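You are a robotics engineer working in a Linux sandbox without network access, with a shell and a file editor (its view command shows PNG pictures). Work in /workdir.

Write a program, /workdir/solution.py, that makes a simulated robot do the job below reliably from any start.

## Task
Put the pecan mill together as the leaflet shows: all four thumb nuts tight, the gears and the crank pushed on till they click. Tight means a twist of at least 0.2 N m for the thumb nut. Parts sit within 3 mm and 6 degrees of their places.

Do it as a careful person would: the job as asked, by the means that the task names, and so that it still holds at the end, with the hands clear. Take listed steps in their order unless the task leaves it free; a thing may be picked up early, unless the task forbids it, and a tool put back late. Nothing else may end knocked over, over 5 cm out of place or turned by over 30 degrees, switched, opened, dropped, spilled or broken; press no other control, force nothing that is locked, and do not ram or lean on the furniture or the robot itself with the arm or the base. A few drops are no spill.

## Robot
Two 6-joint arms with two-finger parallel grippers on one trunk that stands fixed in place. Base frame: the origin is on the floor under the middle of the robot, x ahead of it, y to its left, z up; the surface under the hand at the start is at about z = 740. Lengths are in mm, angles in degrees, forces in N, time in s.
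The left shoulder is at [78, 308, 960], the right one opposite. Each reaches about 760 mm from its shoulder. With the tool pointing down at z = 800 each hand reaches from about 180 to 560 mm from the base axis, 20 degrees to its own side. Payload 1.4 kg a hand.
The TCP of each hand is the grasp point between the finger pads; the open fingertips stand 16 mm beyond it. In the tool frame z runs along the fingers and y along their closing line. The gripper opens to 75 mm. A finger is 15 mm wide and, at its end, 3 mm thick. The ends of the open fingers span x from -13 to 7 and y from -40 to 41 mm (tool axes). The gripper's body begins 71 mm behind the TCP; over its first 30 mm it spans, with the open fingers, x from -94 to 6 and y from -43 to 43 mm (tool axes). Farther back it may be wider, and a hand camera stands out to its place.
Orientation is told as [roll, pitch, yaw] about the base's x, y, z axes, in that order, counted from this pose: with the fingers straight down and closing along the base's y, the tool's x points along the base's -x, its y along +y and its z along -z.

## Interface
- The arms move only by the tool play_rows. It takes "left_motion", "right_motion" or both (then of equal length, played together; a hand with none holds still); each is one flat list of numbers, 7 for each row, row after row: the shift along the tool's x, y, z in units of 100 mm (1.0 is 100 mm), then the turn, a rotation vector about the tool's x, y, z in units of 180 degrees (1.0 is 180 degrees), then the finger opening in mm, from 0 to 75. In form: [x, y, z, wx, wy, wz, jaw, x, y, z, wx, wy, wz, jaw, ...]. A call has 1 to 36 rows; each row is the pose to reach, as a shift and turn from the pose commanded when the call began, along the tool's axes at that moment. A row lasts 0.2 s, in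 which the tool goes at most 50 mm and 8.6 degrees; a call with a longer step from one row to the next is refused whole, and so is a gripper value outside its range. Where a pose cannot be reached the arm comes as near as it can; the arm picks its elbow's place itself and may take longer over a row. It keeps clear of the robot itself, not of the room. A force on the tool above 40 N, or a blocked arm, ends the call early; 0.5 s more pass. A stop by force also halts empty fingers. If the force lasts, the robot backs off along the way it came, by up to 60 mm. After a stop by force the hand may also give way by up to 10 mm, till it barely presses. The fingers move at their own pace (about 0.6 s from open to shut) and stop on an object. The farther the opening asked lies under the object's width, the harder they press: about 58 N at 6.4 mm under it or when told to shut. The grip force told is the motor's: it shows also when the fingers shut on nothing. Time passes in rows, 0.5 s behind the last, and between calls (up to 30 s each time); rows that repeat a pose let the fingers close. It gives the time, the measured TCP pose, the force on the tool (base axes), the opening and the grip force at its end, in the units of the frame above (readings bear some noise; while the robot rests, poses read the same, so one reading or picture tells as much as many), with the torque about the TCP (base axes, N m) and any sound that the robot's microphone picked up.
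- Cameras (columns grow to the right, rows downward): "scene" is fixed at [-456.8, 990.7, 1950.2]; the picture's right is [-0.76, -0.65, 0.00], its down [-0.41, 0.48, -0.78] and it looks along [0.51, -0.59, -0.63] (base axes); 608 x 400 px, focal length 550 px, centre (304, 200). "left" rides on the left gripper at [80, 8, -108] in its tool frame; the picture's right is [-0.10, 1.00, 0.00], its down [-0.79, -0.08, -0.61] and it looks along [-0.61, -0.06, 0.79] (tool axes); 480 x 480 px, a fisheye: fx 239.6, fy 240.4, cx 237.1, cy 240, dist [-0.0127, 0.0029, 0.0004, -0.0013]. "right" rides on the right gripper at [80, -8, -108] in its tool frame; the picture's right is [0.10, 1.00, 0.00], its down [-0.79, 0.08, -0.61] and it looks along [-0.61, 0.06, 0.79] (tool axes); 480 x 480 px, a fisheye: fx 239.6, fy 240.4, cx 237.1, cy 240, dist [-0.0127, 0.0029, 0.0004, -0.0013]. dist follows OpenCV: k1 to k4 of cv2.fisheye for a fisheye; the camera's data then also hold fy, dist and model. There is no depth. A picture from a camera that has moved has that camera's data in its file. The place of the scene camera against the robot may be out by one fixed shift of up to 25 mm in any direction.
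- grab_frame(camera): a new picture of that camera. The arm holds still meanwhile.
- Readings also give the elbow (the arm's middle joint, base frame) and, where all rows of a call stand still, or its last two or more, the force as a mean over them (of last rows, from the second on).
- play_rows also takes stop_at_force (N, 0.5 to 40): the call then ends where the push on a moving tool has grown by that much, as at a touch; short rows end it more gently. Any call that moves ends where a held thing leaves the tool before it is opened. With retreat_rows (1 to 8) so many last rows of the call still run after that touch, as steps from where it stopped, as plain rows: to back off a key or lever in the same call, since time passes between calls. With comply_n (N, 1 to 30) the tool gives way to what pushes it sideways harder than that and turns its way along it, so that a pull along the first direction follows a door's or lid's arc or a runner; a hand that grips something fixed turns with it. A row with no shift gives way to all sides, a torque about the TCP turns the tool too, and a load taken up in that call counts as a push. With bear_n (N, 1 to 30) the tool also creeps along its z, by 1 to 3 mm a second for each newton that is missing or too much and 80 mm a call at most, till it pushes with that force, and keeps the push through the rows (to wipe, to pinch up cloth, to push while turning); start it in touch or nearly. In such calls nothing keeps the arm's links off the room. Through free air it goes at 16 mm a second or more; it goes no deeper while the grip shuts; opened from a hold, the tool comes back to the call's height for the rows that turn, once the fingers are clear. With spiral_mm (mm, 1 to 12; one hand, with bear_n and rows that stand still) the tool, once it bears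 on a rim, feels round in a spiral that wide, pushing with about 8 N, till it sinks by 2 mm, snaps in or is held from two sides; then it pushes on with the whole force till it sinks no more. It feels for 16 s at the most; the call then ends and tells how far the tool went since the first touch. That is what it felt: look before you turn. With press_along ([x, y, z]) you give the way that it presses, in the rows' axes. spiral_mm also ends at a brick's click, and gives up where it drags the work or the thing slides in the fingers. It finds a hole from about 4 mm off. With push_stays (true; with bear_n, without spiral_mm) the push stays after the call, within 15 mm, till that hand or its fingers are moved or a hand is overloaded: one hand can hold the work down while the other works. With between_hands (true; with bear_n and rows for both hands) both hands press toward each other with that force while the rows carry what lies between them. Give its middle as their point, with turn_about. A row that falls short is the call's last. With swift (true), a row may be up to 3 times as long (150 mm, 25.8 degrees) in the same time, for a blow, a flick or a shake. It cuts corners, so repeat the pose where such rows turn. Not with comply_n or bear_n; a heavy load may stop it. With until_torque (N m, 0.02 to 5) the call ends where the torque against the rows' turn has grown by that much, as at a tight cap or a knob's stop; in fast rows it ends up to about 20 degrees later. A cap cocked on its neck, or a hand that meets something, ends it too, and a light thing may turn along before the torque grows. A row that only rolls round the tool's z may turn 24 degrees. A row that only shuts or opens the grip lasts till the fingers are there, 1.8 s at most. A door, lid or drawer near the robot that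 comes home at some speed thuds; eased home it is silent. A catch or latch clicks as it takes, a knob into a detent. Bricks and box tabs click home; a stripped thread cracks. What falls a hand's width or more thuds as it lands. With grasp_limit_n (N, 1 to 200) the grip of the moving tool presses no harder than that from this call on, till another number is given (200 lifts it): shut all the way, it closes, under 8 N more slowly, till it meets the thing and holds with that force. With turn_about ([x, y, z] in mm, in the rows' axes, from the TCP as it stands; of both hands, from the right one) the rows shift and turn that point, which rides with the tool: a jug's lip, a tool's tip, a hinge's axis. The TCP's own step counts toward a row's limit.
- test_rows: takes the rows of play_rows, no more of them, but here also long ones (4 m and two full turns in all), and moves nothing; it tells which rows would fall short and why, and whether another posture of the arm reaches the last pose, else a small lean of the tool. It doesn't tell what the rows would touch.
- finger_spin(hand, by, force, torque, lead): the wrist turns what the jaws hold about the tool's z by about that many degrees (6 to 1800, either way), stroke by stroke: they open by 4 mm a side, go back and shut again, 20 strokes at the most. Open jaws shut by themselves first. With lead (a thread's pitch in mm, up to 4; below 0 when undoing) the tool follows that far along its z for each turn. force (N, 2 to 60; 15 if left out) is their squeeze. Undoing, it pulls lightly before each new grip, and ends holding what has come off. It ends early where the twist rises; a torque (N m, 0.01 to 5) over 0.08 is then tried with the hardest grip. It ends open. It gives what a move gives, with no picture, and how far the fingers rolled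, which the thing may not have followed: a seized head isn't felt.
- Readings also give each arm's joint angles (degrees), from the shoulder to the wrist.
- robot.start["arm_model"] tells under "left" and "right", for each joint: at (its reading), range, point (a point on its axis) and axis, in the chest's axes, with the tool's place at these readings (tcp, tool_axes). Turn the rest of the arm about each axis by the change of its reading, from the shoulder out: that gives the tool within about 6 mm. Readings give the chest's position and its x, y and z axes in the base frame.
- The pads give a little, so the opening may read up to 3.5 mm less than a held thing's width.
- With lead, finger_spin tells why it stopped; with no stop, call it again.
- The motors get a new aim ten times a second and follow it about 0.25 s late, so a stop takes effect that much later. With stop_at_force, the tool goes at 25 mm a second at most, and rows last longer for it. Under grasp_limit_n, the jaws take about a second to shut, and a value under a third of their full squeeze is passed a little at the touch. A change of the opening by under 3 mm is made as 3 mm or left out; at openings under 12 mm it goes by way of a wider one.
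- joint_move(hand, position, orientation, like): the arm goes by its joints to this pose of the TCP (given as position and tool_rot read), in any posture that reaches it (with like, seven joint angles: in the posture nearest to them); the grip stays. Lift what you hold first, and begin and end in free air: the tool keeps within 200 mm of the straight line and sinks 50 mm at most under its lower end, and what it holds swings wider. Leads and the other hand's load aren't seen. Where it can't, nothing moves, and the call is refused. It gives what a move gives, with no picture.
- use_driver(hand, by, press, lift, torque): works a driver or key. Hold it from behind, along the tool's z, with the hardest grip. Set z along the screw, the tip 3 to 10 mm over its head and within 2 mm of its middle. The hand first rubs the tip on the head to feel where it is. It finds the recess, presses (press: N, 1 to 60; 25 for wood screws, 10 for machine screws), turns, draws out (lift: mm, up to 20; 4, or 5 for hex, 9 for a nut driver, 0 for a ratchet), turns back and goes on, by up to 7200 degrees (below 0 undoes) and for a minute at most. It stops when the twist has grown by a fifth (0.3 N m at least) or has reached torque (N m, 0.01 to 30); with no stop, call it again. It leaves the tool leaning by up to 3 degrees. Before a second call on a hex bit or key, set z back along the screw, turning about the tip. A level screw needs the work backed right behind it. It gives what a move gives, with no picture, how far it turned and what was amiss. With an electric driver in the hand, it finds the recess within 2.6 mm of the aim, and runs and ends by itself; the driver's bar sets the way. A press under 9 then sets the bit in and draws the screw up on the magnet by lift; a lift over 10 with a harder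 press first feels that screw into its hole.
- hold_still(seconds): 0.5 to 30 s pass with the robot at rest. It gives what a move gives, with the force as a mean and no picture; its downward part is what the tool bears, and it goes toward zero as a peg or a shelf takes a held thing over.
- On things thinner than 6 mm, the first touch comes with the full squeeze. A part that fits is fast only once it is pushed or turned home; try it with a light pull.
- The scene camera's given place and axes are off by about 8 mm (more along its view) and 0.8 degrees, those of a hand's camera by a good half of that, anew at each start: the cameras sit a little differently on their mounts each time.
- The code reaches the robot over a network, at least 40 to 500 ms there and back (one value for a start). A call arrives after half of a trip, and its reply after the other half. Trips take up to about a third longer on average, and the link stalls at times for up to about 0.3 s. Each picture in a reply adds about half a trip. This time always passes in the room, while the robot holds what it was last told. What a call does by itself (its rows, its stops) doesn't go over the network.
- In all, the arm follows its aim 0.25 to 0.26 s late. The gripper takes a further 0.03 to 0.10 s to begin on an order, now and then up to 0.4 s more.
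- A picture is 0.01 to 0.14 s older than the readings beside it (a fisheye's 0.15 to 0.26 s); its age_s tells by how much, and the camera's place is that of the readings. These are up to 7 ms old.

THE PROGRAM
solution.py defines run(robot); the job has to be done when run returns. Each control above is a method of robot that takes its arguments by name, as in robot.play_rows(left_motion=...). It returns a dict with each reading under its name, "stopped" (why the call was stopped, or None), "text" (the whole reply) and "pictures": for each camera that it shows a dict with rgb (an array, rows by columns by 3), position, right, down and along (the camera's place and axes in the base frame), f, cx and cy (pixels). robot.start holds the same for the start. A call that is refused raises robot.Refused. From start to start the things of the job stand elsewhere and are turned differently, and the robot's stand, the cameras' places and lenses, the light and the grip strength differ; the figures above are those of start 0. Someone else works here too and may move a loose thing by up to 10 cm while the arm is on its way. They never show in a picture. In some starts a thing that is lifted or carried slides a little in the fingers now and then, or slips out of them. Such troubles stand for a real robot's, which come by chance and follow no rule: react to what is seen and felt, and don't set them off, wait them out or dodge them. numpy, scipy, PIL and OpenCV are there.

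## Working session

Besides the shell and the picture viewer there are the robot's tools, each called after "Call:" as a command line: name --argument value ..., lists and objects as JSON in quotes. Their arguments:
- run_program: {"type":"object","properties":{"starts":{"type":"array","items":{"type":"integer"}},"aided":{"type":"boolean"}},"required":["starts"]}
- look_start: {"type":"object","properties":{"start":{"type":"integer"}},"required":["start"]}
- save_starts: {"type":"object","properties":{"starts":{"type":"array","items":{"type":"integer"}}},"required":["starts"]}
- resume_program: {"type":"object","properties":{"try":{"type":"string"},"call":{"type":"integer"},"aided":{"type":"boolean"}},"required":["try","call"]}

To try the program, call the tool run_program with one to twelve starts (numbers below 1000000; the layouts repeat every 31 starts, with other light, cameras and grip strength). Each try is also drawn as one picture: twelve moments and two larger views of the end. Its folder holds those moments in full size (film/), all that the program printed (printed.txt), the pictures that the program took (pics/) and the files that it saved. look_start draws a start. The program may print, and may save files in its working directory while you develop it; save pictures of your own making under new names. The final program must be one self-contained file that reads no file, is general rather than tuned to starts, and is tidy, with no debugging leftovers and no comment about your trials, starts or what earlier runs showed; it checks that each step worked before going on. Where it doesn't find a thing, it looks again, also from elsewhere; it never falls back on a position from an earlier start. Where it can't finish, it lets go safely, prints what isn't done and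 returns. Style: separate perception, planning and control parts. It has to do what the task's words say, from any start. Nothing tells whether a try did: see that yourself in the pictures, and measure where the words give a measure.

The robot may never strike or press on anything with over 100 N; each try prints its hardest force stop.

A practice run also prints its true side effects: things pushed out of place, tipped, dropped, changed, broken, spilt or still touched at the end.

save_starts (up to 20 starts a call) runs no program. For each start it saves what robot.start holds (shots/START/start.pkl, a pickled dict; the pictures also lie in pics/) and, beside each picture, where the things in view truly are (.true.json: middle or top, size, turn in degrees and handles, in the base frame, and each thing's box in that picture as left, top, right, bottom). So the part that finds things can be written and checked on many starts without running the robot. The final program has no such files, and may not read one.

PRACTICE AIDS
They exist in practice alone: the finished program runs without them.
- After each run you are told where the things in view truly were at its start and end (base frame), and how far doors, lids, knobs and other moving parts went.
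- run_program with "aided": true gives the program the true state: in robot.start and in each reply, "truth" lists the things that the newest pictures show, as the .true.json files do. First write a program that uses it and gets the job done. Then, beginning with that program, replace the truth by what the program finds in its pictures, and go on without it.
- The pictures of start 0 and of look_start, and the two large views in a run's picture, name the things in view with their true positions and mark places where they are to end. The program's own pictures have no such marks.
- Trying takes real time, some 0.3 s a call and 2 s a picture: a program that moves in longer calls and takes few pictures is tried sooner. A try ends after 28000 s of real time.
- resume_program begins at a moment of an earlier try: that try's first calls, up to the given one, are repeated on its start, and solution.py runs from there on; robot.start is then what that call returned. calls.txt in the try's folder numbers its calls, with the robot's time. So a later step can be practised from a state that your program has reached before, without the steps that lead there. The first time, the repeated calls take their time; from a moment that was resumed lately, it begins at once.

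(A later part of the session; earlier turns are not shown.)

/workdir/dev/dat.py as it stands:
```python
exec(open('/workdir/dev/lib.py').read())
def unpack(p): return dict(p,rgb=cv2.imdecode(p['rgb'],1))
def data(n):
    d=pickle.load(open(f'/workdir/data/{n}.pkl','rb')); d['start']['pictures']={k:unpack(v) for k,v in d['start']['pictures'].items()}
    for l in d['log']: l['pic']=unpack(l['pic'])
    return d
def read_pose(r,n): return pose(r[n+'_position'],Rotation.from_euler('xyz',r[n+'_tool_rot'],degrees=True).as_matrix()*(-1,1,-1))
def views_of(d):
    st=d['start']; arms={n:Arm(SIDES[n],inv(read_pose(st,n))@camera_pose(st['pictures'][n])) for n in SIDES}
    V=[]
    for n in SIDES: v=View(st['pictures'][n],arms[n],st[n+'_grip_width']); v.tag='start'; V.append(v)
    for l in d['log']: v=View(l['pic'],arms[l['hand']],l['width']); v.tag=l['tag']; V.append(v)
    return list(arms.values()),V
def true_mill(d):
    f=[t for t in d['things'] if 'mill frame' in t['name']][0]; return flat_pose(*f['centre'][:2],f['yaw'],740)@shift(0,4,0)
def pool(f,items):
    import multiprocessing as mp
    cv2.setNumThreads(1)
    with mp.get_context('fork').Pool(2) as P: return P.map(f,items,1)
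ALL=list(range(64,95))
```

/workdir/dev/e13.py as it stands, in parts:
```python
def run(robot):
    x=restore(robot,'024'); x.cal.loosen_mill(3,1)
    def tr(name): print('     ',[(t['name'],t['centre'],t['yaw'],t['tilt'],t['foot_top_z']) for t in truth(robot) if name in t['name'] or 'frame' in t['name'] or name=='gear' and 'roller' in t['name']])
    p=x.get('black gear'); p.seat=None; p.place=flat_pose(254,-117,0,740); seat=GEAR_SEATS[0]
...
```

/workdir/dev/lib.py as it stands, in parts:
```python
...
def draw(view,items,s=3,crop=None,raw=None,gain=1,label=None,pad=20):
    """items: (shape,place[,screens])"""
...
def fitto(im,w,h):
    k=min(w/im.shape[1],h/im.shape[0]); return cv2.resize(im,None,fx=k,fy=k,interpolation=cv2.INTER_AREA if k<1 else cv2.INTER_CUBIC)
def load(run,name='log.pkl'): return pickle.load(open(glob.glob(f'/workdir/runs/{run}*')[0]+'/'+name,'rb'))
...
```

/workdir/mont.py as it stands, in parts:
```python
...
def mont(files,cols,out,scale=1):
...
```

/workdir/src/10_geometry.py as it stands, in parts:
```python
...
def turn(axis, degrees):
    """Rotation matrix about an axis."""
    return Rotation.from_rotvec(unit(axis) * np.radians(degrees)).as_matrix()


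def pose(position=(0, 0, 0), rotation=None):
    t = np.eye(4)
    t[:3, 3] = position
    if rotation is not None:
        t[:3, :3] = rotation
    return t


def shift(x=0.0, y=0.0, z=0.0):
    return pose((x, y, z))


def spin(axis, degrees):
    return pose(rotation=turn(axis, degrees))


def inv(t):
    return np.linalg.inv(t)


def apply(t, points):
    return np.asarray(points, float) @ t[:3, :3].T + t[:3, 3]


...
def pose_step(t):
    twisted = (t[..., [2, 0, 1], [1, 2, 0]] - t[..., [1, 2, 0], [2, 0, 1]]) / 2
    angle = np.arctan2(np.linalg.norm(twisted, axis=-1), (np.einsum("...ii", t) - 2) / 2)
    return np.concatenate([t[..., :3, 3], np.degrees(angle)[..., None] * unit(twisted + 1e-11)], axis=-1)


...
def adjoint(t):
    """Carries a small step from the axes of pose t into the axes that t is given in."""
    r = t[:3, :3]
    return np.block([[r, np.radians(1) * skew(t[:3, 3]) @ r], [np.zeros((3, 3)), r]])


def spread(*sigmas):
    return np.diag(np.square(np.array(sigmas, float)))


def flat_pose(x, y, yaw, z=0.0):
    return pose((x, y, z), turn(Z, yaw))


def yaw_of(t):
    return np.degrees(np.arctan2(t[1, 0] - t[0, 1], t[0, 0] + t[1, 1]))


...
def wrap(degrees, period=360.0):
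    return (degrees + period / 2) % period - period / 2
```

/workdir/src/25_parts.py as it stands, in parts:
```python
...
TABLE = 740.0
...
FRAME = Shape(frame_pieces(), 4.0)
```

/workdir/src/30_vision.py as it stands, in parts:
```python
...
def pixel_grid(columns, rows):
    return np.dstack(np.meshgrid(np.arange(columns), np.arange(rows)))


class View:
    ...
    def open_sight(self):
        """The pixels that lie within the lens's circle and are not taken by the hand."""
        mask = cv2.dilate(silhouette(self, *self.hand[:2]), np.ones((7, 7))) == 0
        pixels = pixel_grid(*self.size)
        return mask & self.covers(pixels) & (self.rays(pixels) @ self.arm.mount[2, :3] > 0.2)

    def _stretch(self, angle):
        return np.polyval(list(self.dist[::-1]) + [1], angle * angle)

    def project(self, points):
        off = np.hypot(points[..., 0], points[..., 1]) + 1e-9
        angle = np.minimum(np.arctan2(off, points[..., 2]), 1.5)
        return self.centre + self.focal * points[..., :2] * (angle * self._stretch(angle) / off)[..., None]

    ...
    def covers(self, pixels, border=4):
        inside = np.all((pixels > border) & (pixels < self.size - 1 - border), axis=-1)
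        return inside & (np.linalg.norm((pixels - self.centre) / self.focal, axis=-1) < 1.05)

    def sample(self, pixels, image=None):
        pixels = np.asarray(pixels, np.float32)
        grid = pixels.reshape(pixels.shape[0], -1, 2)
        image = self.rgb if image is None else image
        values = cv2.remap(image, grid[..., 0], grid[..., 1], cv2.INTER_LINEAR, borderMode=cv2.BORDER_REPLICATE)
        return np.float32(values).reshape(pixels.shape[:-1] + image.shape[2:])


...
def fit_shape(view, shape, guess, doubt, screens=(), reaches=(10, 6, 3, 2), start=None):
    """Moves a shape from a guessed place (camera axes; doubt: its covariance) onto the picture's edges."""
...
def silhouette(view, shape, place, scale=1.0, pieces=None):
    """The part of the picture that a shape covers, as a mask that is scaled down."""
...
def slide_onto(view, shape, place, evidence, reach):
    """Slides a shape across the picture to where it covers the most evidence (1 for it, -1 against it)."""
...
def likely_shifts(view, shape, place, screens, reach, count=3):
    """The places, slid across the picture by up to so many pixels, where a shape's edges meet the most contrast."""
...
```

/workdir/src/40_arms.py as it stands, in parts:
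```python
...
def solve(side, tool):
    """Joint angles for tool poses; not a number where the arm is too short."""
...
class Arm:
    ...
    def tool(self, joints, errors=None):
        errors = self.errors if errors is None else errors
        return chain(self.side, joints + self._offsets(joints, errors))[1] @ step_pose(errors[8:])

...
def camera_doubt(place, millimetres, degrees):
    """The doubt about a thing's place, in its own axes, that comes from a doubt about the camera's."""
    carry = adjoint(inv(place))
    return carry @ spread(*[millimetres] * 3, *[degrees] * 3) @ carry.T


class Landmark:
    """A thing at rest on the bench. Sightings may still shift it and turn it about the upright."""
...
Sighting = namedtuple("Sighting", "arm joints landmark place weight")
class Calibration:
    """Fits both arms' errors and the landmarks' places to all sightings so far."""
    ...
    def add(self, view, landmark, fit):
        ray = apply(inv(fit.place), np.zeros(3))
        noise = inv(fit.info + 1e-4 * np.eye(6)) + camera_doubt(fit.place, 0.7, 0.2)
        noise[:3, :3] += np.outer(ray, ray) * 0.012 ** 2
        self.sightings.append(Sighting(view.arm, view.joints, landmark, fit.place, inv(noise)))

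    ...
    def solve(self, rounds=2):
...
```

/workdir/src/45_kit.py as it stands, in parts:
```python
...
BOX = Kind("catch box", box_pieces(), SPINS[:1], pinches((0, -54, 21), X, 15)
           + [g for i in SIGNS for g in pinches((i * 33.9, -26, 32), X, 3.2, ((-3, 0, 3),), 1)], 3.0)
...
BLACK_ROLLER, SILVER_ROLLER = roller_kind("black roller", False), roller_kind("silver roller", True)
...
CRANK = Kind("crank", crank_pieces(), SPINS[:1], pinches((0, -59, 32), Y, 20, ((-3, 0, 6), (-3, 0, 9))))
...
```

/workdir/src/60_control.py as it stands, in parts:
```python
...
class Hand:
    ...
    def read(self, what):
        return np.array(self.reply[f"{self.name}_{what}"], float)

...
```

View /workdir/v/a.jpg

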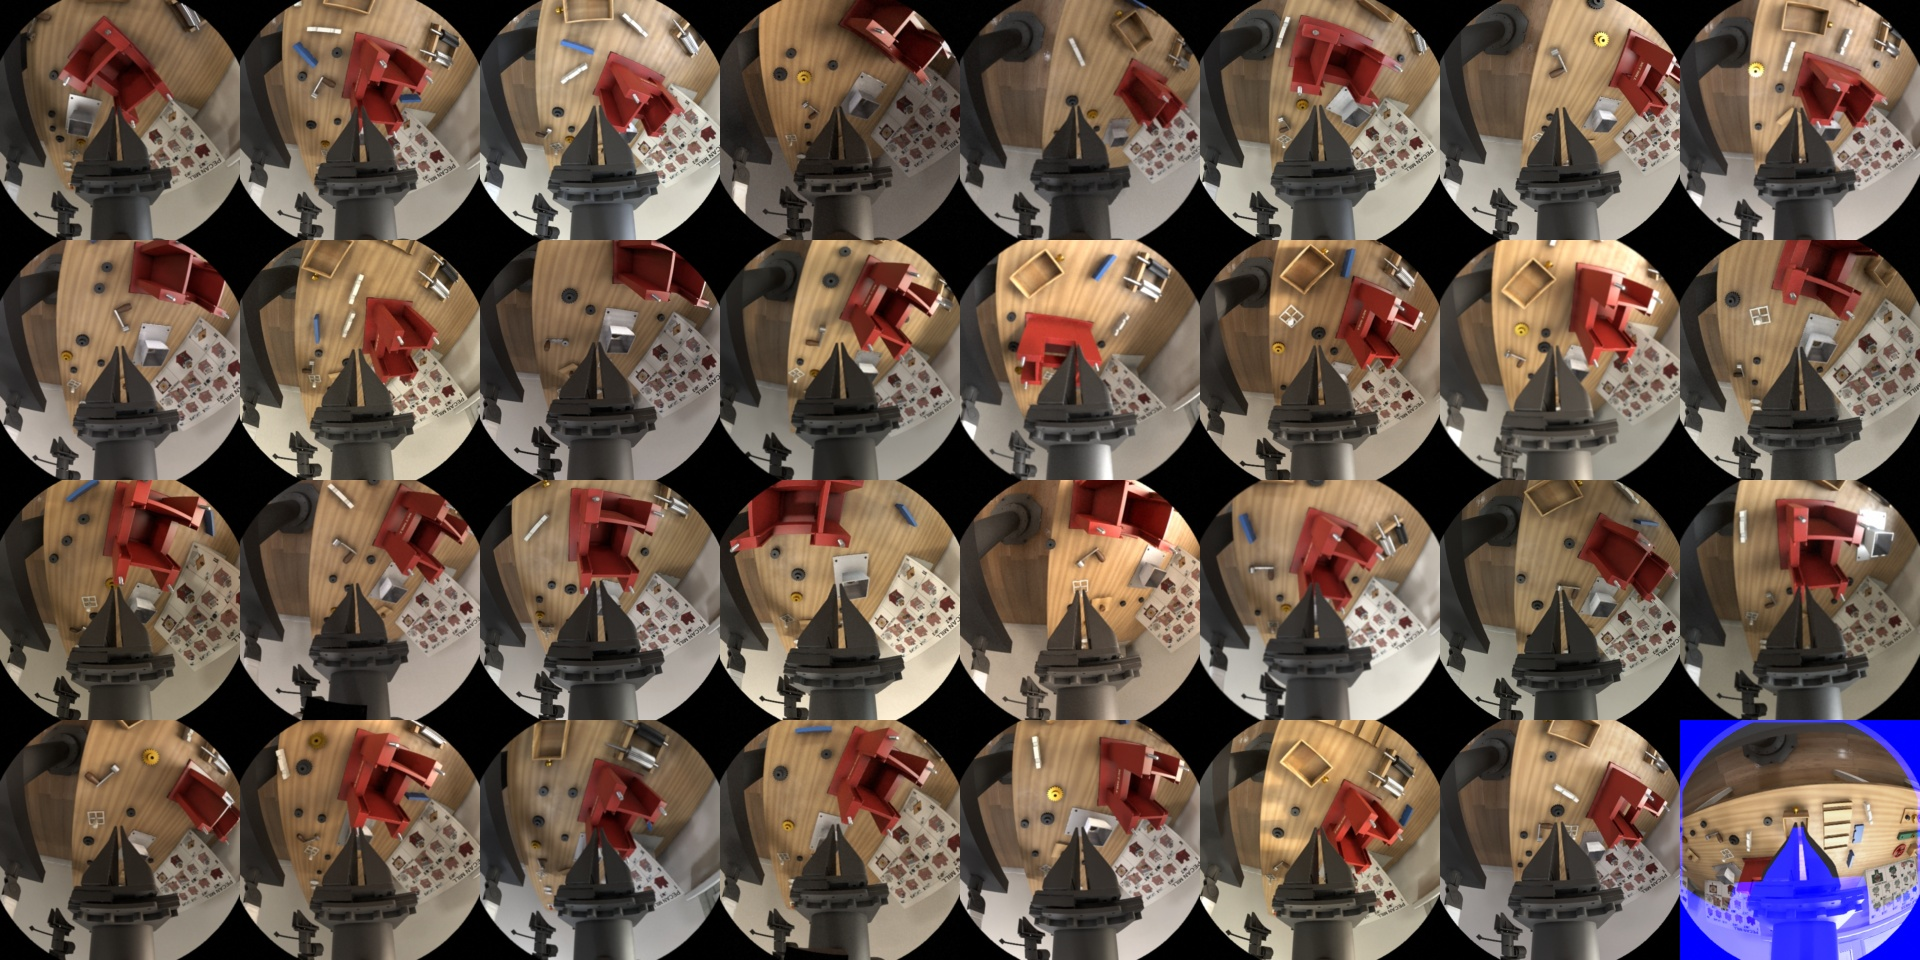

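```bash
cd /workdir; cat > src/42_bench.py <<'E'
# ---------------------------------------------------------------- perception: the mill and the parts on the bench

def fit_mount(view):
    """Finds how a camera sits on its hand, from a picture of the open fingers."""
    told = inv(view.arm.told_mount)
    doubt = camera_doubt(told, 6, 0.35)
    return max((fit_shape(view, view.fingers, told, doubt, (), (14, 10, 6, 3, 2, 2), shift(z=z) @ told) for z in (-10, 0, 10)),
               key=lambda fit: fit.score)


def redness(view):
    red, green, _ = np.moveaxis(np.float32(view.rgb), 2, 0)
    return np.clip(((red - green) / (red + green + 12) - 0.25) * 10, -1, 1) * view.open_sight


def bench_grid(pitch, z=TABLE, low=(100, -720), high=(900, 720)):
    return np.stack(np.meshgrid(np.arange(low[0], high[0], pitch), np.arange(low[1], high[1], pitch), z, indexing="ij"), -1)


def spot_mill(views):
    """The spot on the bench above which all pictures show the most red, and how surely they do."""
    grid = bench_grid(12, TABLE + np.array([30, 70, 110]))
    votes = sum(view.sample(view.project(apply(inv(view.camera), grid)), redness(view)) for view in views)
    votes = cv2.GaussianBlur(votes.mean(axis=2) / len(views), (0, 0), 3)
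    best = np.unravel_index(votes.argmax(), votes.shape)
    return grid[best][0] * (1, 1, 0) + TABLE * Z, votes[best]


def upright(place, z=TABLE):
    return flat_pose(*place[:2, 3], yaw_of(place), z)


def outline_mill(views, spot):
    """The frame's place at which its outline covers the red of the pictures best, but for a half turn."""
    evidence = [redness(view) for view in views]

    def judge(place):
        slid = [slide_onto(view, FRAME, inv(view.camera) @ place, red, 36) for view, red in zip(views, evidence)]
        moved = np.median([(view.camera @ seen)[:3, 3] for view, (seen, _) in zip(views, slid)], axis=0)
        return sum(cover for _, cover in slid), flat_pose(*moved[:2], yaw_of(place), TABLE)

    place = pose(spot)
    for turns in (range(0, 180, 15), (-8, -4, 0, 4, 8)):
        place = max((judge(place @ spin(Z, a)) for a in turns), key=lambda found: found[0])[1]
    return place


def fit_mill(view, place, doubt, screens=(), search=True):
    """Fits the frame in one picture, near a place on the bench."""
    guess, screens = inv(view.camera) @ place, [view.hand, *screens]
    best = fit_shape(view, FRAME, guess, doubt, screens, (6, 4, 3, 2))
    for roll in (0, -4, 4) if search else ():
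        if best.score < 0.55:
            start = slide_onto(view, FRAME, pose(rotation=turn(guess[:3, 3], roll)) @ guess, redness(view), 40)[0]
            best = max(best, fit_shape(view, FRAME, guess, doubt, screens, (12, 8, 5, 3, 2, 2), start), key=lambda f: f.score)
    return best
E
cat > /tmp/a.py <<'E'
exec(open('/workdir/dev/dat.py').read())
def f(n):
    d=data(n); arms,V=views_of(d); W=true_mill(d); out=f'{n} '; t=time.process_time()
    for a in arms:
        F=[fit_mount(v) for v in V if v.arm is a and v.tag in('start','park')]
        out+=f'{F[0].score:.2f} {F[1].score:.2f} {pose_step(F[0].place@inv(F[1].place))[:3].round(1)} '
        a.mount=inv(max(F,key=lambda f:f.score).place)
    t1=time.process_time()
    spot,vote=spot_mill([v for v in V if v.tag!='mill']); out+=f'| {(spot-W[:3,3])[:2].round()} {vote:.2f} '; t2=time.process_time()
    M=[v for v in V if v.tag=='mill']; P=outline_mill(M,spot); e=pose_step(inv(W)@P); out+=f'{(P-W)[:2,3].round()} {wrap(yaw_of(P)-yaw_of(W),180):.0f} '; t3=time.process_time()
    return out+f' t {t1-t:.1f} {t2-t1:.1f} {t3-t2:.1f}'
print('\n'.join(pool(f,ALL)))
E
time python3 /tmp/a.py
```

```text
64 0.93 0.92 [-0.  -0.   0.1] 0.93 0.94 [-0.1  0.4 -0.1] | [-2. -1.] 0.53 [3. 5.] -1  t 0.1 0.6 0.7
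65 0.95 0.93 [-0.2  0.3  0. ] 0.92 0.95 [-0.  -0.   0.1] | [-11.  16.] 0.49 [ -6. -12.] 4  t 0.1 0.6 0.7
66 0.96 0.95 [-0.  -0.  -0.1] 0.92 0.96 [0.4 0.1 0.2] | [-35. -14.] 0.45 [ -2. -13.] -2  t 0.1 0.6 0.7
67 0.91 0.93 [-0.4  0.3  0.2] 0.96 0.94 [ 0.1  0.2 -0. ] | [32.  6.] 0.48 [-6. 13.] -0  t 0.1 0.6 0.7
68 0.91 0.93 [-0.2 -0.5 -0. ] 0.96 0.93 [ 0.   0.  -0.1] | [-3. -0.] 0.46 [1. 4.] -2  t 0.1 0.7 0.7
69 0.95 0.95 [-0.2 -0.1 -0. ] 0.92 0.96 [-0.1  0.   0. ] | [-16.  -9.] 0.56 [-5.  7.] -1  t 0.1 0.6 0.7
70 0.95 0.97 [-0.3 -0.   0.2] 0.93 0.94 [-0.3  0.1 -0.1] | [-28.  21.] 0.43 [-21.  -8.] -2  t 0.1 0.6 0.7
71 0.97 0.94 [-0.2 -0.1 -0.1] 0.96 0.95 [-0.1 -0.  -0.1] | [-26. -14.] 0.48 [ -7. -17.] 1  t 0.1 0.7 0.8
72 0.92 0.94 [0.1 0.4 0.3] 0.94 0.95 [-0.1 -0.5  0.6] | [-30.  -6.] 0.42 [ -7. -14.] -0  t 0.1 0.7 0.7
73 0.96 0.95 [-0.3 -0.2  0. ] 0.95 0.96 [ 0.3 -0.1 -0.1] | [-22.  17.] 0.47 [-8. 12.] -0  t 0.2 0.7 0.8
74 0.93 0.93 [-0.3  0.   0.2] 0.94 0.90 [ 0.1  0.1 -0.3] | [-2.  7.] 0.45 [2. 3.] -0  t 0.1 0.6 0.7
75 0.96 0.89 [-0.3 -0.2 -0. ] 0.96 0.96 [ 0.3 -0.1 -0.1] | [-11. -17.] 0.51 [-12.  -1.] -2  t 0.1 0.7 0.8
76 0.90 0.82 [ 0.3  0.4 -0.1] 0.92 0.91 [ 0.4 -0.   0.2] | [-25.   2.] 0.43 [-5.  4.] -4  t 0.1 0.6 0.8
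77 0.91 0.95 [-0.4 -0.4 -0.2] 0.92 0.97 [ 0.2 -0.1 -0. ] | [-7.  1.] 0.39 [-1.  1.] 2  t 0.1 0.7 0.7
78 0.93 0.89 [-0.6 -0.1 -0.1] 0.96 0.96 [-0.   0.1 -0.4] | [-26.  36.] 0.35 [-9. -3.] 1  t 0.1 0.7 0.7
79 0.91 0.93 [0.  0.2 0.1] 0.95 0.94 [-0.3 -0.   0.1] | [  0. -41.] 0.43 [-2. -6.] -1  t 0.1 0.6 0.7
80 0.88 0.95 [-0.2 -0.1 -0. ] 0.95 0.94 [-0.2  0.1 -0.2] | [  6. -32.] 0.53 [  5. -12.] 2  t 0.1 0.7 0.8
81 0.91 0.94 [ 0.   0.2 -0.1] 0.96 0.96 [ 0.3  0.1 -0.1] | [-11.   3.] 0.44 [-9. 22.] -2  t 0.1 0.6 0.7
82 0.95 0.91 [-0.   0.1 -0. ] 0.96 0.94 [-0.   0.1 -0. ] | [-12.  -6.] 0.52 [-10. -20.] 4  t 0.1 0.7 0.8
83 0.93 0.93 [-0.1  0.2  0. ] 0.95 0.93 [ 0.3 -0.  -0.1] | [20. -8.] 0.44 [ 8. -3.] 2  t 0.1 0.6 0.7
84 0.96 0.94 [-0.5 -0.2  0.2] 0.96 0.95 [-0.1 -0.1 -0.2] | [15. -8.] 0.46 [ 1. -2.] 3  t 0.1 0.5 0.5
85 0.95 0.92 [-0.4  0.3  0. ] 0.92 0.96 [ 0.5  0.1 -0. ] | [-3.  1.] 0.51 [-11.  -2.] -2  t 0.1 0.5 0.6
86 0.97 0.96 [-0.1  0.1 -0.1] 0.92 0.96 [ 0.5 -0.  -0.1] | [-40.   7.] 0.43 [ 4. -3.] -1  t 0.1 0.5 0.5
87 0.92 0.89 [-0.5  0.   0.2] 0.95 0.93 [-0.   0.1 -0.2] | [-1. -9.] 0.48 [-10.  11.] -4  t 0.1 0.5 0.5
88 0.96 0.91 [-0.4  0.   0.3] 0.96 0.97 [-0.2 -0.  -0.1] | [-27.  -2.] 0.44 [ 1. -1.] -1  t 0.1 0.5 0.5
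89 0.91 0.90 [ 0.1  0.2 -0.3] 0.94 0.93 [-0.2  0.  -0.3] | [ -4. -16.] 0.50 [-10.   7.] -3  t 0.1 0.5 0.5
90 0.91 0.82 [-1.   0.7 -0.2] 0.94 0.98 [0.4 0.2 0.1] | [-10.   9.] 0.53 [ -6. -10.] 1  t 0.1 0.5 0.5
91 0.92 0.95 [-0.6 -0.5  0. ] 0.90 0.96 [ 0.3  0.1 -0. ] | [  3. -22.] 0.47 [-5. 13.] -4  t 0.1 0.5 0.6
92 0.91 0.91 [ 0.4  0.1 -0.1] 0.96 0.95 [-0.   0.1 -0.1] | [  1. -14.] 0.47 [-7. -0.] -3  t 0.1 0.5 0.5
93 0.96 0.95 [ 0.2  0.  -0.1] 0.95 0.96 [ 0.2 -0.3  0.3] | [-14.  -6.] 0.49 [ -4. -10.] -5  t 0.1 0.5 0.5
94 0.96 0.97 [0.3 0.  0.2] 0.97 0.96 [ 0. -0. -0.] | [ -7. -48.] 0.35 [-3.  2.] -0  t 0.1 0.4 0.5
real	0m24.534s
user	0m43.716s
sys	0m3.717s
```

```bash
cd /workdir; cat >> src/42_bench.py <<'E'


def find_mill(views, spot, calibration):
    """The frame as a landmark; its sightings calibrate the arms. None if the pictures do not show it."""
    rough, doubt = outline_mill(views, spot), spread(25, 25, 25, 5, 5, 6)
    trials = [[fit_mill(view, rough @ spin(Z, a), doubt) for view in views] for a in (0, 180)]
    fits = max(trials, key=lambda fits: sum(fit.score ** 2 for fit in fits))
    good = [(view, fit) for view, fit in zip(views, fits) if fit.score > 0.4]
    if len(good) < 3:
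        return None
    mill = Landmark(upright(good[0][0].camera @ good[0][1].place), 40, 15)
    for view, fit in good:
        calibration.add(view, mill, fit)
    calibration.solve(5)
    mill.debug=[[round(f.score,2) for f in fits] for fits in trials]
    return mill
E
cat > /tmp/a.py <<'E'
exec(open('/workdir/dev/dat.py').read())
def f(n):
    d=data(n); arms,V=views_of(d); W=true_mill(d); out=f'{n} '; t=time.process_time()
    for a in arms: a.mount=inv(max([fit_mount(v) for v in V if v.arm is a and v.tag in('start','park')],key=lambda f:f.score).place)
    spot,vote=spot_mill([v for v in V if v.tag!='mill']); cal=Calibration(arms); t=time.process_time()
    m=find_mill([v for v in V if v.tag=='mill'],spot,cal); P=m.place
    out+=f'{(P-W)[:2,3].round()} {wrap(yaw_of(P)-yaw_of(W)):.1f} {np.sum(np.square(m.debug),1)} {np.sort(np.max(m.debug,0))[[0,1,-1]]}'
    R=np.array([pose_step(inv(P)@s.arm.tool(s.joints)@s.arm.mount@s.place) for s in cal.sightings]); out+=f' rms {np.sqrt((R**2).mean(0))}'
    return out+f' t {time.process_time()-t:.1f}'
print('\n'.join(pool(f,ALL)))
E
time python3 /tmp/a.py
```

```text
64 [-2. -3.] -0.9 [2.28 3.4 ] [0.62 0.62 0.72] rms [1.22 1.16 1.98 0.25 0.14 0.23] t 4.8
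65 [ 7. 13.] 1.8 [2.81 3.98] [0.6  0.68 0.76] rms [0.94 0.67 1.29 0.12 0.13 0.08] t 3.3
66 [ 8. 10.] 0.8 [3.63 2.61] [0.64 0.64 0.74] rms [0.87 1.25 1.82 0.28 0.13 0.1 ] t 3.2
67 [  8. -11.] -1.0 [3.31 2.99] [0.62 0.63 0.73] rms [2.14 1.34 2.56 0.19 0.44 0.47] t 3.1
68 [1. 1.] 0.3 [2.52 3.12] [0.58 0.58 0.67] rms [1.55 1.61 1.38 0.23 0.11 0.2 ] t 3.7
69 [-3. -6.] -1.4 [2.76 3.63] [0.63 0.64 0.73] rms [1.27 1.69 2.71 0.14 0.36 0.18] t 5.4
70 [10. 11.] 1.5 [3.03 3.99] [0.64 0.67 0.75] rms [1.4  0.87 1.68 0.19 0.09 0.17] t 5.3
71 [10. 19.] 1.7 [3.33 2.21] [0.6  0.6  0.68] rms [1.47 1.16 2.05 0.18 0.2  0.13] t 5.5
72 [ 2. 12.] 1.1 [3.4  2.75] [0.59 0.62 0.71] rms [1.45 2.15 3.48 0.38 0.3  0.28] t 3.8
73 [ -4. -15.] -1.8 [2.58 3.6 ] [0.62 0.64 0.74] rms [0.97 0.74 1.65 0.29 0.16 0.21] t 5.0
74 [17. -9.] -1.8 [2.64 3.42] [0.55 0.6  0.75] rms [1.55 1.49 2.21 0.13 0.47 0.3 ] t 4.8
75 [-4.  7.] 0.8 [2.35 3.43] [0.57 0.6  0.7 ] rms [0.92 1.15 1.27 0.16 0.19 0.13] t 6.1
76 [17.  1.] 1.1 [3.48 2.52] [0.58 0.59 0.77] rms [1.67 1.94 1.16 0.68 0.43 0.5 ] t 5.4
77 [-11.  -4.] -0.6 [2.56 4.04] [0.68 0.68 0.78] rms [1.19 1.29 1.65 0.09 0.09 0.15] t 5.9
78 [ 3. 10.] 0.8 [3.58 2.71] [0.6  0.62 0.75] rms [1.71 1.4  1.66 0.14 0.23 0.16] t 3.8
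79 [1. 9.] 0.8 [2.99 3.77] [0.58 0.61 0.75] rms [1.11 1.11 1.63 0.64 0.17 0.12] t 3.3
80 [-2. 14.] 2.8 [2.8  3.94] [0.67 0.68 0.75] rms [1.31 0.85 1.56 0.13 0.11 0.13] t 4.4
81 [  4. -23.] -2.6 [2.49 3.77] [0.64 0.64 0.74] rms [1.41 1.52 2.12 0.18 0.15 0.14] t 5.9
82 [25.  5.] -0.0 [2.76 3.96] [0.61 0.66 0.75] rms [1.32 0.88 1.94 0.4  0.14 0.55] t 5.7
83 [11.  4.] 0.5 [3.32 2.64] [0.26 0.51 0.75] rms [1.19 1.69 0.92 0.48 0.41 0.25] t 4.5
84 [7. 5.] 0.4 [3.68 2.5 ] [0.61 0.65 0.73] rms [1.03 1.81 1.85 0.18 0.15 0.25] t 3.9
85 [15. -2.] -0.1 [2.09 3.24] [0.56 0.59 0.69] rms [1.08 0.97 1.56 0.2  0.17 0.18] t 7.5
86 [-7. 10.] 0.8 [3.38 2.68] [0.57 0.58 0.72] rms [1.38 1.2  0.87 0.11 0.28 0.18] t 5.4
87 [  8. -12.] -1.9 [2.89 3.8 ] [0.6  0.63 0.74] rms [0.46 1.08 1.22 0.22 0.14 0.14] t 4.7
88 [1. 5.] 1.2 [2.64 3.39] [0.6  0.61 0.68] rms [1.63 1.94 1.5  0.16 0.29 0.24] t 3.3
89 [ 7. -7.] -0.5 [2.37 3.76] [0.64 0.66 0.75] rms [1.34 1.24 2.23 0.15 0.13 0.21] t 4.9
90 [7. 2.] 1.1 [2.52 3.65] [0.63 0.64 0.72] rms [1.25 1.24 1.17 0.11 0.14 0.21] t 4.0
91 [-9. -3.] -0.6 [2.37 3.77] [0.65 0.66 0.75] rms [1.79 0.73 2.8  0.18 0.28 0.19] t 5.7
92 [ 4. -4.] -0.3 [2.82 3.69] [0.58 0.65 0.73] rms [1.34 0.82 1.57 0.18 0.17 0.2 ] t 4.6
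93 [-10.   5.] 1.8 [3.01 4.13] [0.68 0.69 0.76] rms [1.   0.74 1.28 0.16 0.14 0.25] t 5.3
94 [-1. -5.] -0.6 [4.01 3.22] [0.67 0.67 0.76] rms [1.06 1.09 1.17 0.16 0.09 0.22] t 2.3
real	1m27.504s
user	2m49.888s
sys	0m3.510s
```

```bash
cd /workdir; sed -i '/mill.debug/d' src/42_bench.py; cat >> dev/dat.py <<'E'
import os
def calibrated(n,fresh=False):
    d=data(n); arms,V=views_of(d); cal=Calibration(arms); fn=f'/workdir/data/cal{n}.pkl'
    if fresh or not os.path.exists(fn):
        for a in arms: a.mount=inv(max([fit_mount(v) for v in V if v.arm is a and v.tag in('start','park')],key=lambda f:f.score).place)
        m=find_mill([v for v in V if v.tag=='mill'],spot_mill([v for v in V if v.tag!='mill'])[0],cal)
        pickle.dump(([(a.mount,a.errors,cal.doubts[a]) for a in arms],m.first,m.step,[(arms.index(s.arm),s.joints,s.place,s.weight) for s in cal.sightings]),open(fn,'wb'))
    A,first,step,S=pickle.load(open(fn,'rb')); m=Landmark(first,40,15); m.step=step
    for a,(mo,e,db) in zip(arms,A): a.mount,a.errors,cal.doubts[a]=mo,e,db
    cal.sightings=[Sighting(arms[k],j,m,p,w) for k,j,p,w in S]
    return d,V,cal,m
def true_parts(d,m):
    G=m.place@inv(true_mill(d)); K={k.name:k for k in globals().values() if isinstance(k,Kind)}; out=[]
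    for t in d['things']:
        if t['name'] not in K: continue
        k=K[t['name']]; x,y,z=t['centre']; P=flat_pose(x,y,t['yaw'],t['foot_top_z'][0])
        if 'roller' in k.name: P=flat_pose(x,y,t['yaw'],z)@shift(0,10 if k is BLACK_ROLLER else 18.5,0)
        if k is CRANK: P=flat_pose(x,y,t['yaw'],750.6)@spin(Y,90)@shift(0,29.3,-23) if t['tilt']>45 else flat_pose(x,y,t['yaw'],740)@shift(0,29.3,0)
        if k is BOX: P=P
        if 'bearing' in k.name and t['tilt']>45: P=flat_pose(x,y,t['yaw'],745)@spin(X,90)@shift(z=-k.shape.centre[2])
        out.append((k,G@P))
    return out
E
python3 - <<'E'
s=open('/workdir/src/30_vision.py').read()
s=s.replace('''    def _stretch''','''    def on_plane(self, pixels, z=TABLE):
        """Where the rays of pixels meet a level plane; far away for rays that do not."""
        camera = self.camera
        rays = self.rays(pixels) @ camera[:3, :3].T
        return camera[:3, 3] + rays * ((z - camera[2, 3]) / np.minimum(rays[..., 2:], -0.02))

    @cached_property
    def _tint(self):
        red, green, blue = np.moveaxis(np.log(np.float32(self.rgb) + 8), 2, 0)
        tint = np.dstack([(red + green + blue) / 3, red - green, blue - green])
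        coarse, spots = tint[::4, ::4], self.on_plane(pixel_grid(*self.size)[::4, ::4])
        bench = self.open_sight[::4, ::4] & (abs(spots[..., 0] - 550) < 400) & (abs(spots[..., 1]) < 900)
        like = bench & (abs(coarse[..., 1] - 0.27) < 0.22) & (coarse[..., 2] < -0.12)
        wood = np.median(coarse[like | (like.sum() < 50)], axis=0)
        for blur in (14, 7):
            weight = np.float32(bench * np.exp(-0.5 * np.sum(((coarse - wood) / (0.35, 0.05, 0.08)) ** 2, axis=2)))[..., None]
            wood = cv2.GaussianBlur(coarse * weight, (0, 0), blur) + 0.02 * wood
            wood /= cv2.GaussianBlur(weight, (0, 0), blur)[..., None] + 0.02
        return np.int8(np.clip(60 * (tint - cv2.resize(wood, tuple(self.size))), -127, 127))

    @property
    def tint(self):
        """How much lighter, redder and bluer than the bench's wood around it each pixel is (logarithms)."""
        return self._tint / np.float32(60)

    def _stretch''')
open('/workdir/src/30_vision.py','w').write(s)
E
cat > /tmp/a.py <<'E'
exec(open('/workdir/dev/dat.py').read())
def f(n):
    d,V,cal,m=calibrated(n); S={}
    for k,P in true_parts(d,m):
        for v in V:
            g=inv(v.camera)@P; c=apply(g,k.shape.centre); px=v.project(c)
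            if np.linalg.norm(c)>380 or not v.covers(px,25) or not v.open_sight[int(px[1]),int(px[0])]: continue
            sc=[v.hand,(FRAME,inv(v.camera)@m.place,1)]; A=adjoint(pose(rotation=P[:3,:3].T)); D=A@spread(4,4,.2,.3,.3,3)@A.T+camera_doubt(g,.1,.5)
            ft=max([fit_shape(v,k.shape,g,D,sc,(4,3,2),p) for p in likely_shifts(v,k.shape,g,sc,8,2)],key=lambda f:f.score)
            if ft.count<20: continue
            mk=(cv2.erode(silhouette(v,k.shape,ft.place),np.ones((2,2)))>0)&v.open_sight&(silhouette(v,FRAME,sc[1][1])==0)
            if mk.sum()>20: S.setdefault(k.name,[]).append((ft.score,v.tint[mk][::3],np.linalg.norm(v.project(apply(ft.place,k.shape.centre))-px),n))
    for v in V[4:10]:
        sp=v.on_plane(pixel_grid(480,480)); S.setdefault('all',[]).append((1,v.tint[v.open_sight&(abs(sp[...,0]-450)<120)&(abs(sp[...,1])<550)][::50],0,n))
    return S
R=pool(f,ALL); S={}
for r in R:
    for k,v in r.items(): S.setdefault(k,[]).extend(v)
pickle.dump(S,open('/tmp/S.pkl','wb')); ims=[]
for k,v in S.items():
    sc=np.array([x[0] for x in v]); print(k,len(v),'score',np.percentile(sc,[10,50,90]),'px',np.percentile([x[2] for x in v],[50,90]))
    T=np.vstack([x[1] for x in v if x[0]>=np.median(sc)]); two=[]
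    for a,b,ra in ((2,0,(-2.2,1.2)),(2,1,(-1,1))):
        H=np.histogram2d(T[:,b],T[:,a],bins=(int((ra[1]-ra[0])*30),90),range=(ra,(-1.5,1.5)))[0][::-1]; im=cv2.applyColorMap(np.uint8(255*(H/H.max())**.35),cv2.COLORMAP_INFERNO); im=cv2.resize(im,None,fx=3,fy=3,interpolation=0)
        for t in np.arange(-2,2,.5): im[:,np.clip(int((t+1.5)*90),0,269)]|=60 if t else 140; im[np.clip(int((ra[1]-t)*90),0,len(im)-1)]|=60 if t else 140
        two.append(im)
    im=np.vstack(two); cv2.putText(im,k,(4,14),0,.5,(255,255,255),1); ims.append(im)
mont(ims,7,'v/a.png')
E
time python3 /tmp/a.py
```

```text
catch box 181 score [0.56 0.66 0.73] px [1.83 3.62]
white bearing 243 score [0.62 0.75 0.89] px [2.31 5.65]
blue bearing 182 score [0.79 0.88 0.94] px [2.35 5.23]
black roller 60 score [0.51 0.57 0.66] px [3.89 7.99]
silver roller 81 score [0.44 0.52 0.58] px [3.15 6.92]
hopper 106 score [0.66 0.75 0.81] px [2.59 5.36]
finger guard 110 score [0.85 0.9  0.94] px [3.99 7.56]
hopper lid 63 score [0.57 0.73 0.79] px [4.1  7.82]
black gear 154 score [0.58 0.62 0.68] px [2.09 4.89]
brass gear 142 score [0.52 0.59 0.65] px [2.49 5.31]
crank 125 score [0.21 0.28 0.35] px [ 9.21 11.8 ]
thumb nut 310 score [0.87 0.92 0.94] px [2.36 5.37]
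all 186 score [1. 1. 1.] px [0. 0.]
real	1m53.542s
user	3m38.815s
sys	0m4.748s
```

View /workdir/v/a.png

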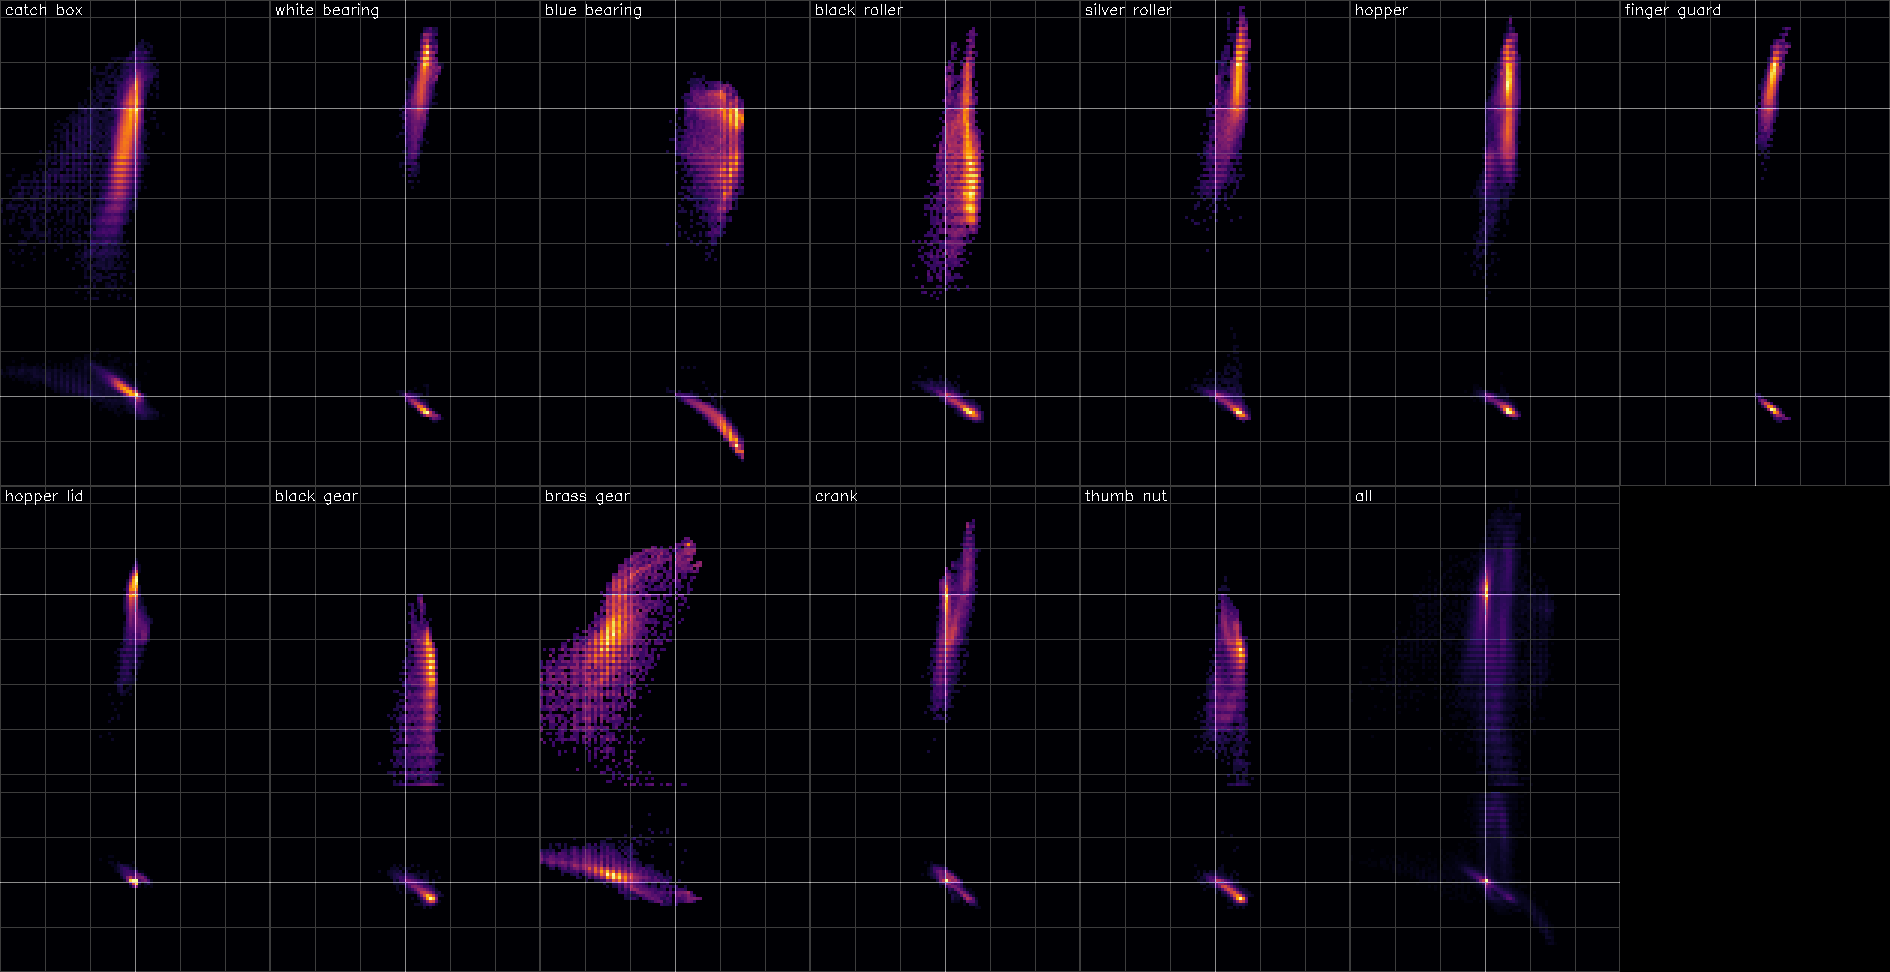

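```bash
cd /workdir; cat > /tmp/a.py <<'E'
exec(open('/workdir/dev/dat.py').read())
ims=[]
for n in (64,70,74,75,80,85):
    d,V,cal,m=calibrated(n)
    for k,P in true_parts(d,m):
        if k not in (CRANK,SILVER_ROLLER,BLACK_ROLLER): continue
        c=[]
        for v in V:
            g=inv(v.camera)@P; cc=apply(g,k.shape.centre); px=v.project(cc)
            if v.covers(px,40) and v.open_sight[int(px[1]),int(px[0])]: c.append((np.linalg.norm(cc),v,g))
        c.sort(key=lambda x:x[0])
        for _,v,g in c[:2 if k is CRANK else 1]: ims.append(fitto(draw(v,[(k.shape,g)],4,'auto',label=f'{n}',pad=25),310,310))
    print([t for t in d['things'] if t['name']=='crank'])
mont(ims,6,'v/a.jpg')
E
time python3 /tmp/a.py
```

```text
[{'name': 'crank', 'centre': [190.0, 116.0, 751.0], 'size': [22.0, 79.0, 46.0], 'yaw': 133.0, 'tilt': 85, 'foot_top_z': [736.0, 767.0]}]
[{'name': 'crank', 'centre': [392.0, 24.0, 751.0], 'size': [22.0, 79.0, 46.0], 'yaw': 6.0, 'tilt': 85, 'foot_top_z': [736.0, 767.0]}]
[{'name': 'crank', 'centre': [328.0, -148.0, 763.0], 'size': [22.0, 79.0, 46.0], 'yaw': -85.0, 'tilt': 0, 'foot_top_z': [740.0, 786.0]}]
[{'name': 'crank', 'centre': [374.0, -65.0, 751.0], 'size': [22.0, 79.0, 46.0], 'yaw': -34.0, 'tilt': 85, 'foot_top_z': [736.0, 767.0]}]
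[{'name': 'crank', 'centre': [305.0, -340.0, 751.0], 'size': [22.0, 79.0, 46.0], 'yaw': -68.0, 'tilt': 85, 'foot_top_z': [736.0, 767.0]}]
[{'name': 'crank', 'centre': [277.0, -86.0, 751.0], 'size': [22.0, 79.0, 46.0], 'yaw': 54.0, 'tilt': 85, 'foot_top_z': [736.0, 767.0]}]
real	0m6.421s
user	0m6.566s
sys	0m0.262s
```

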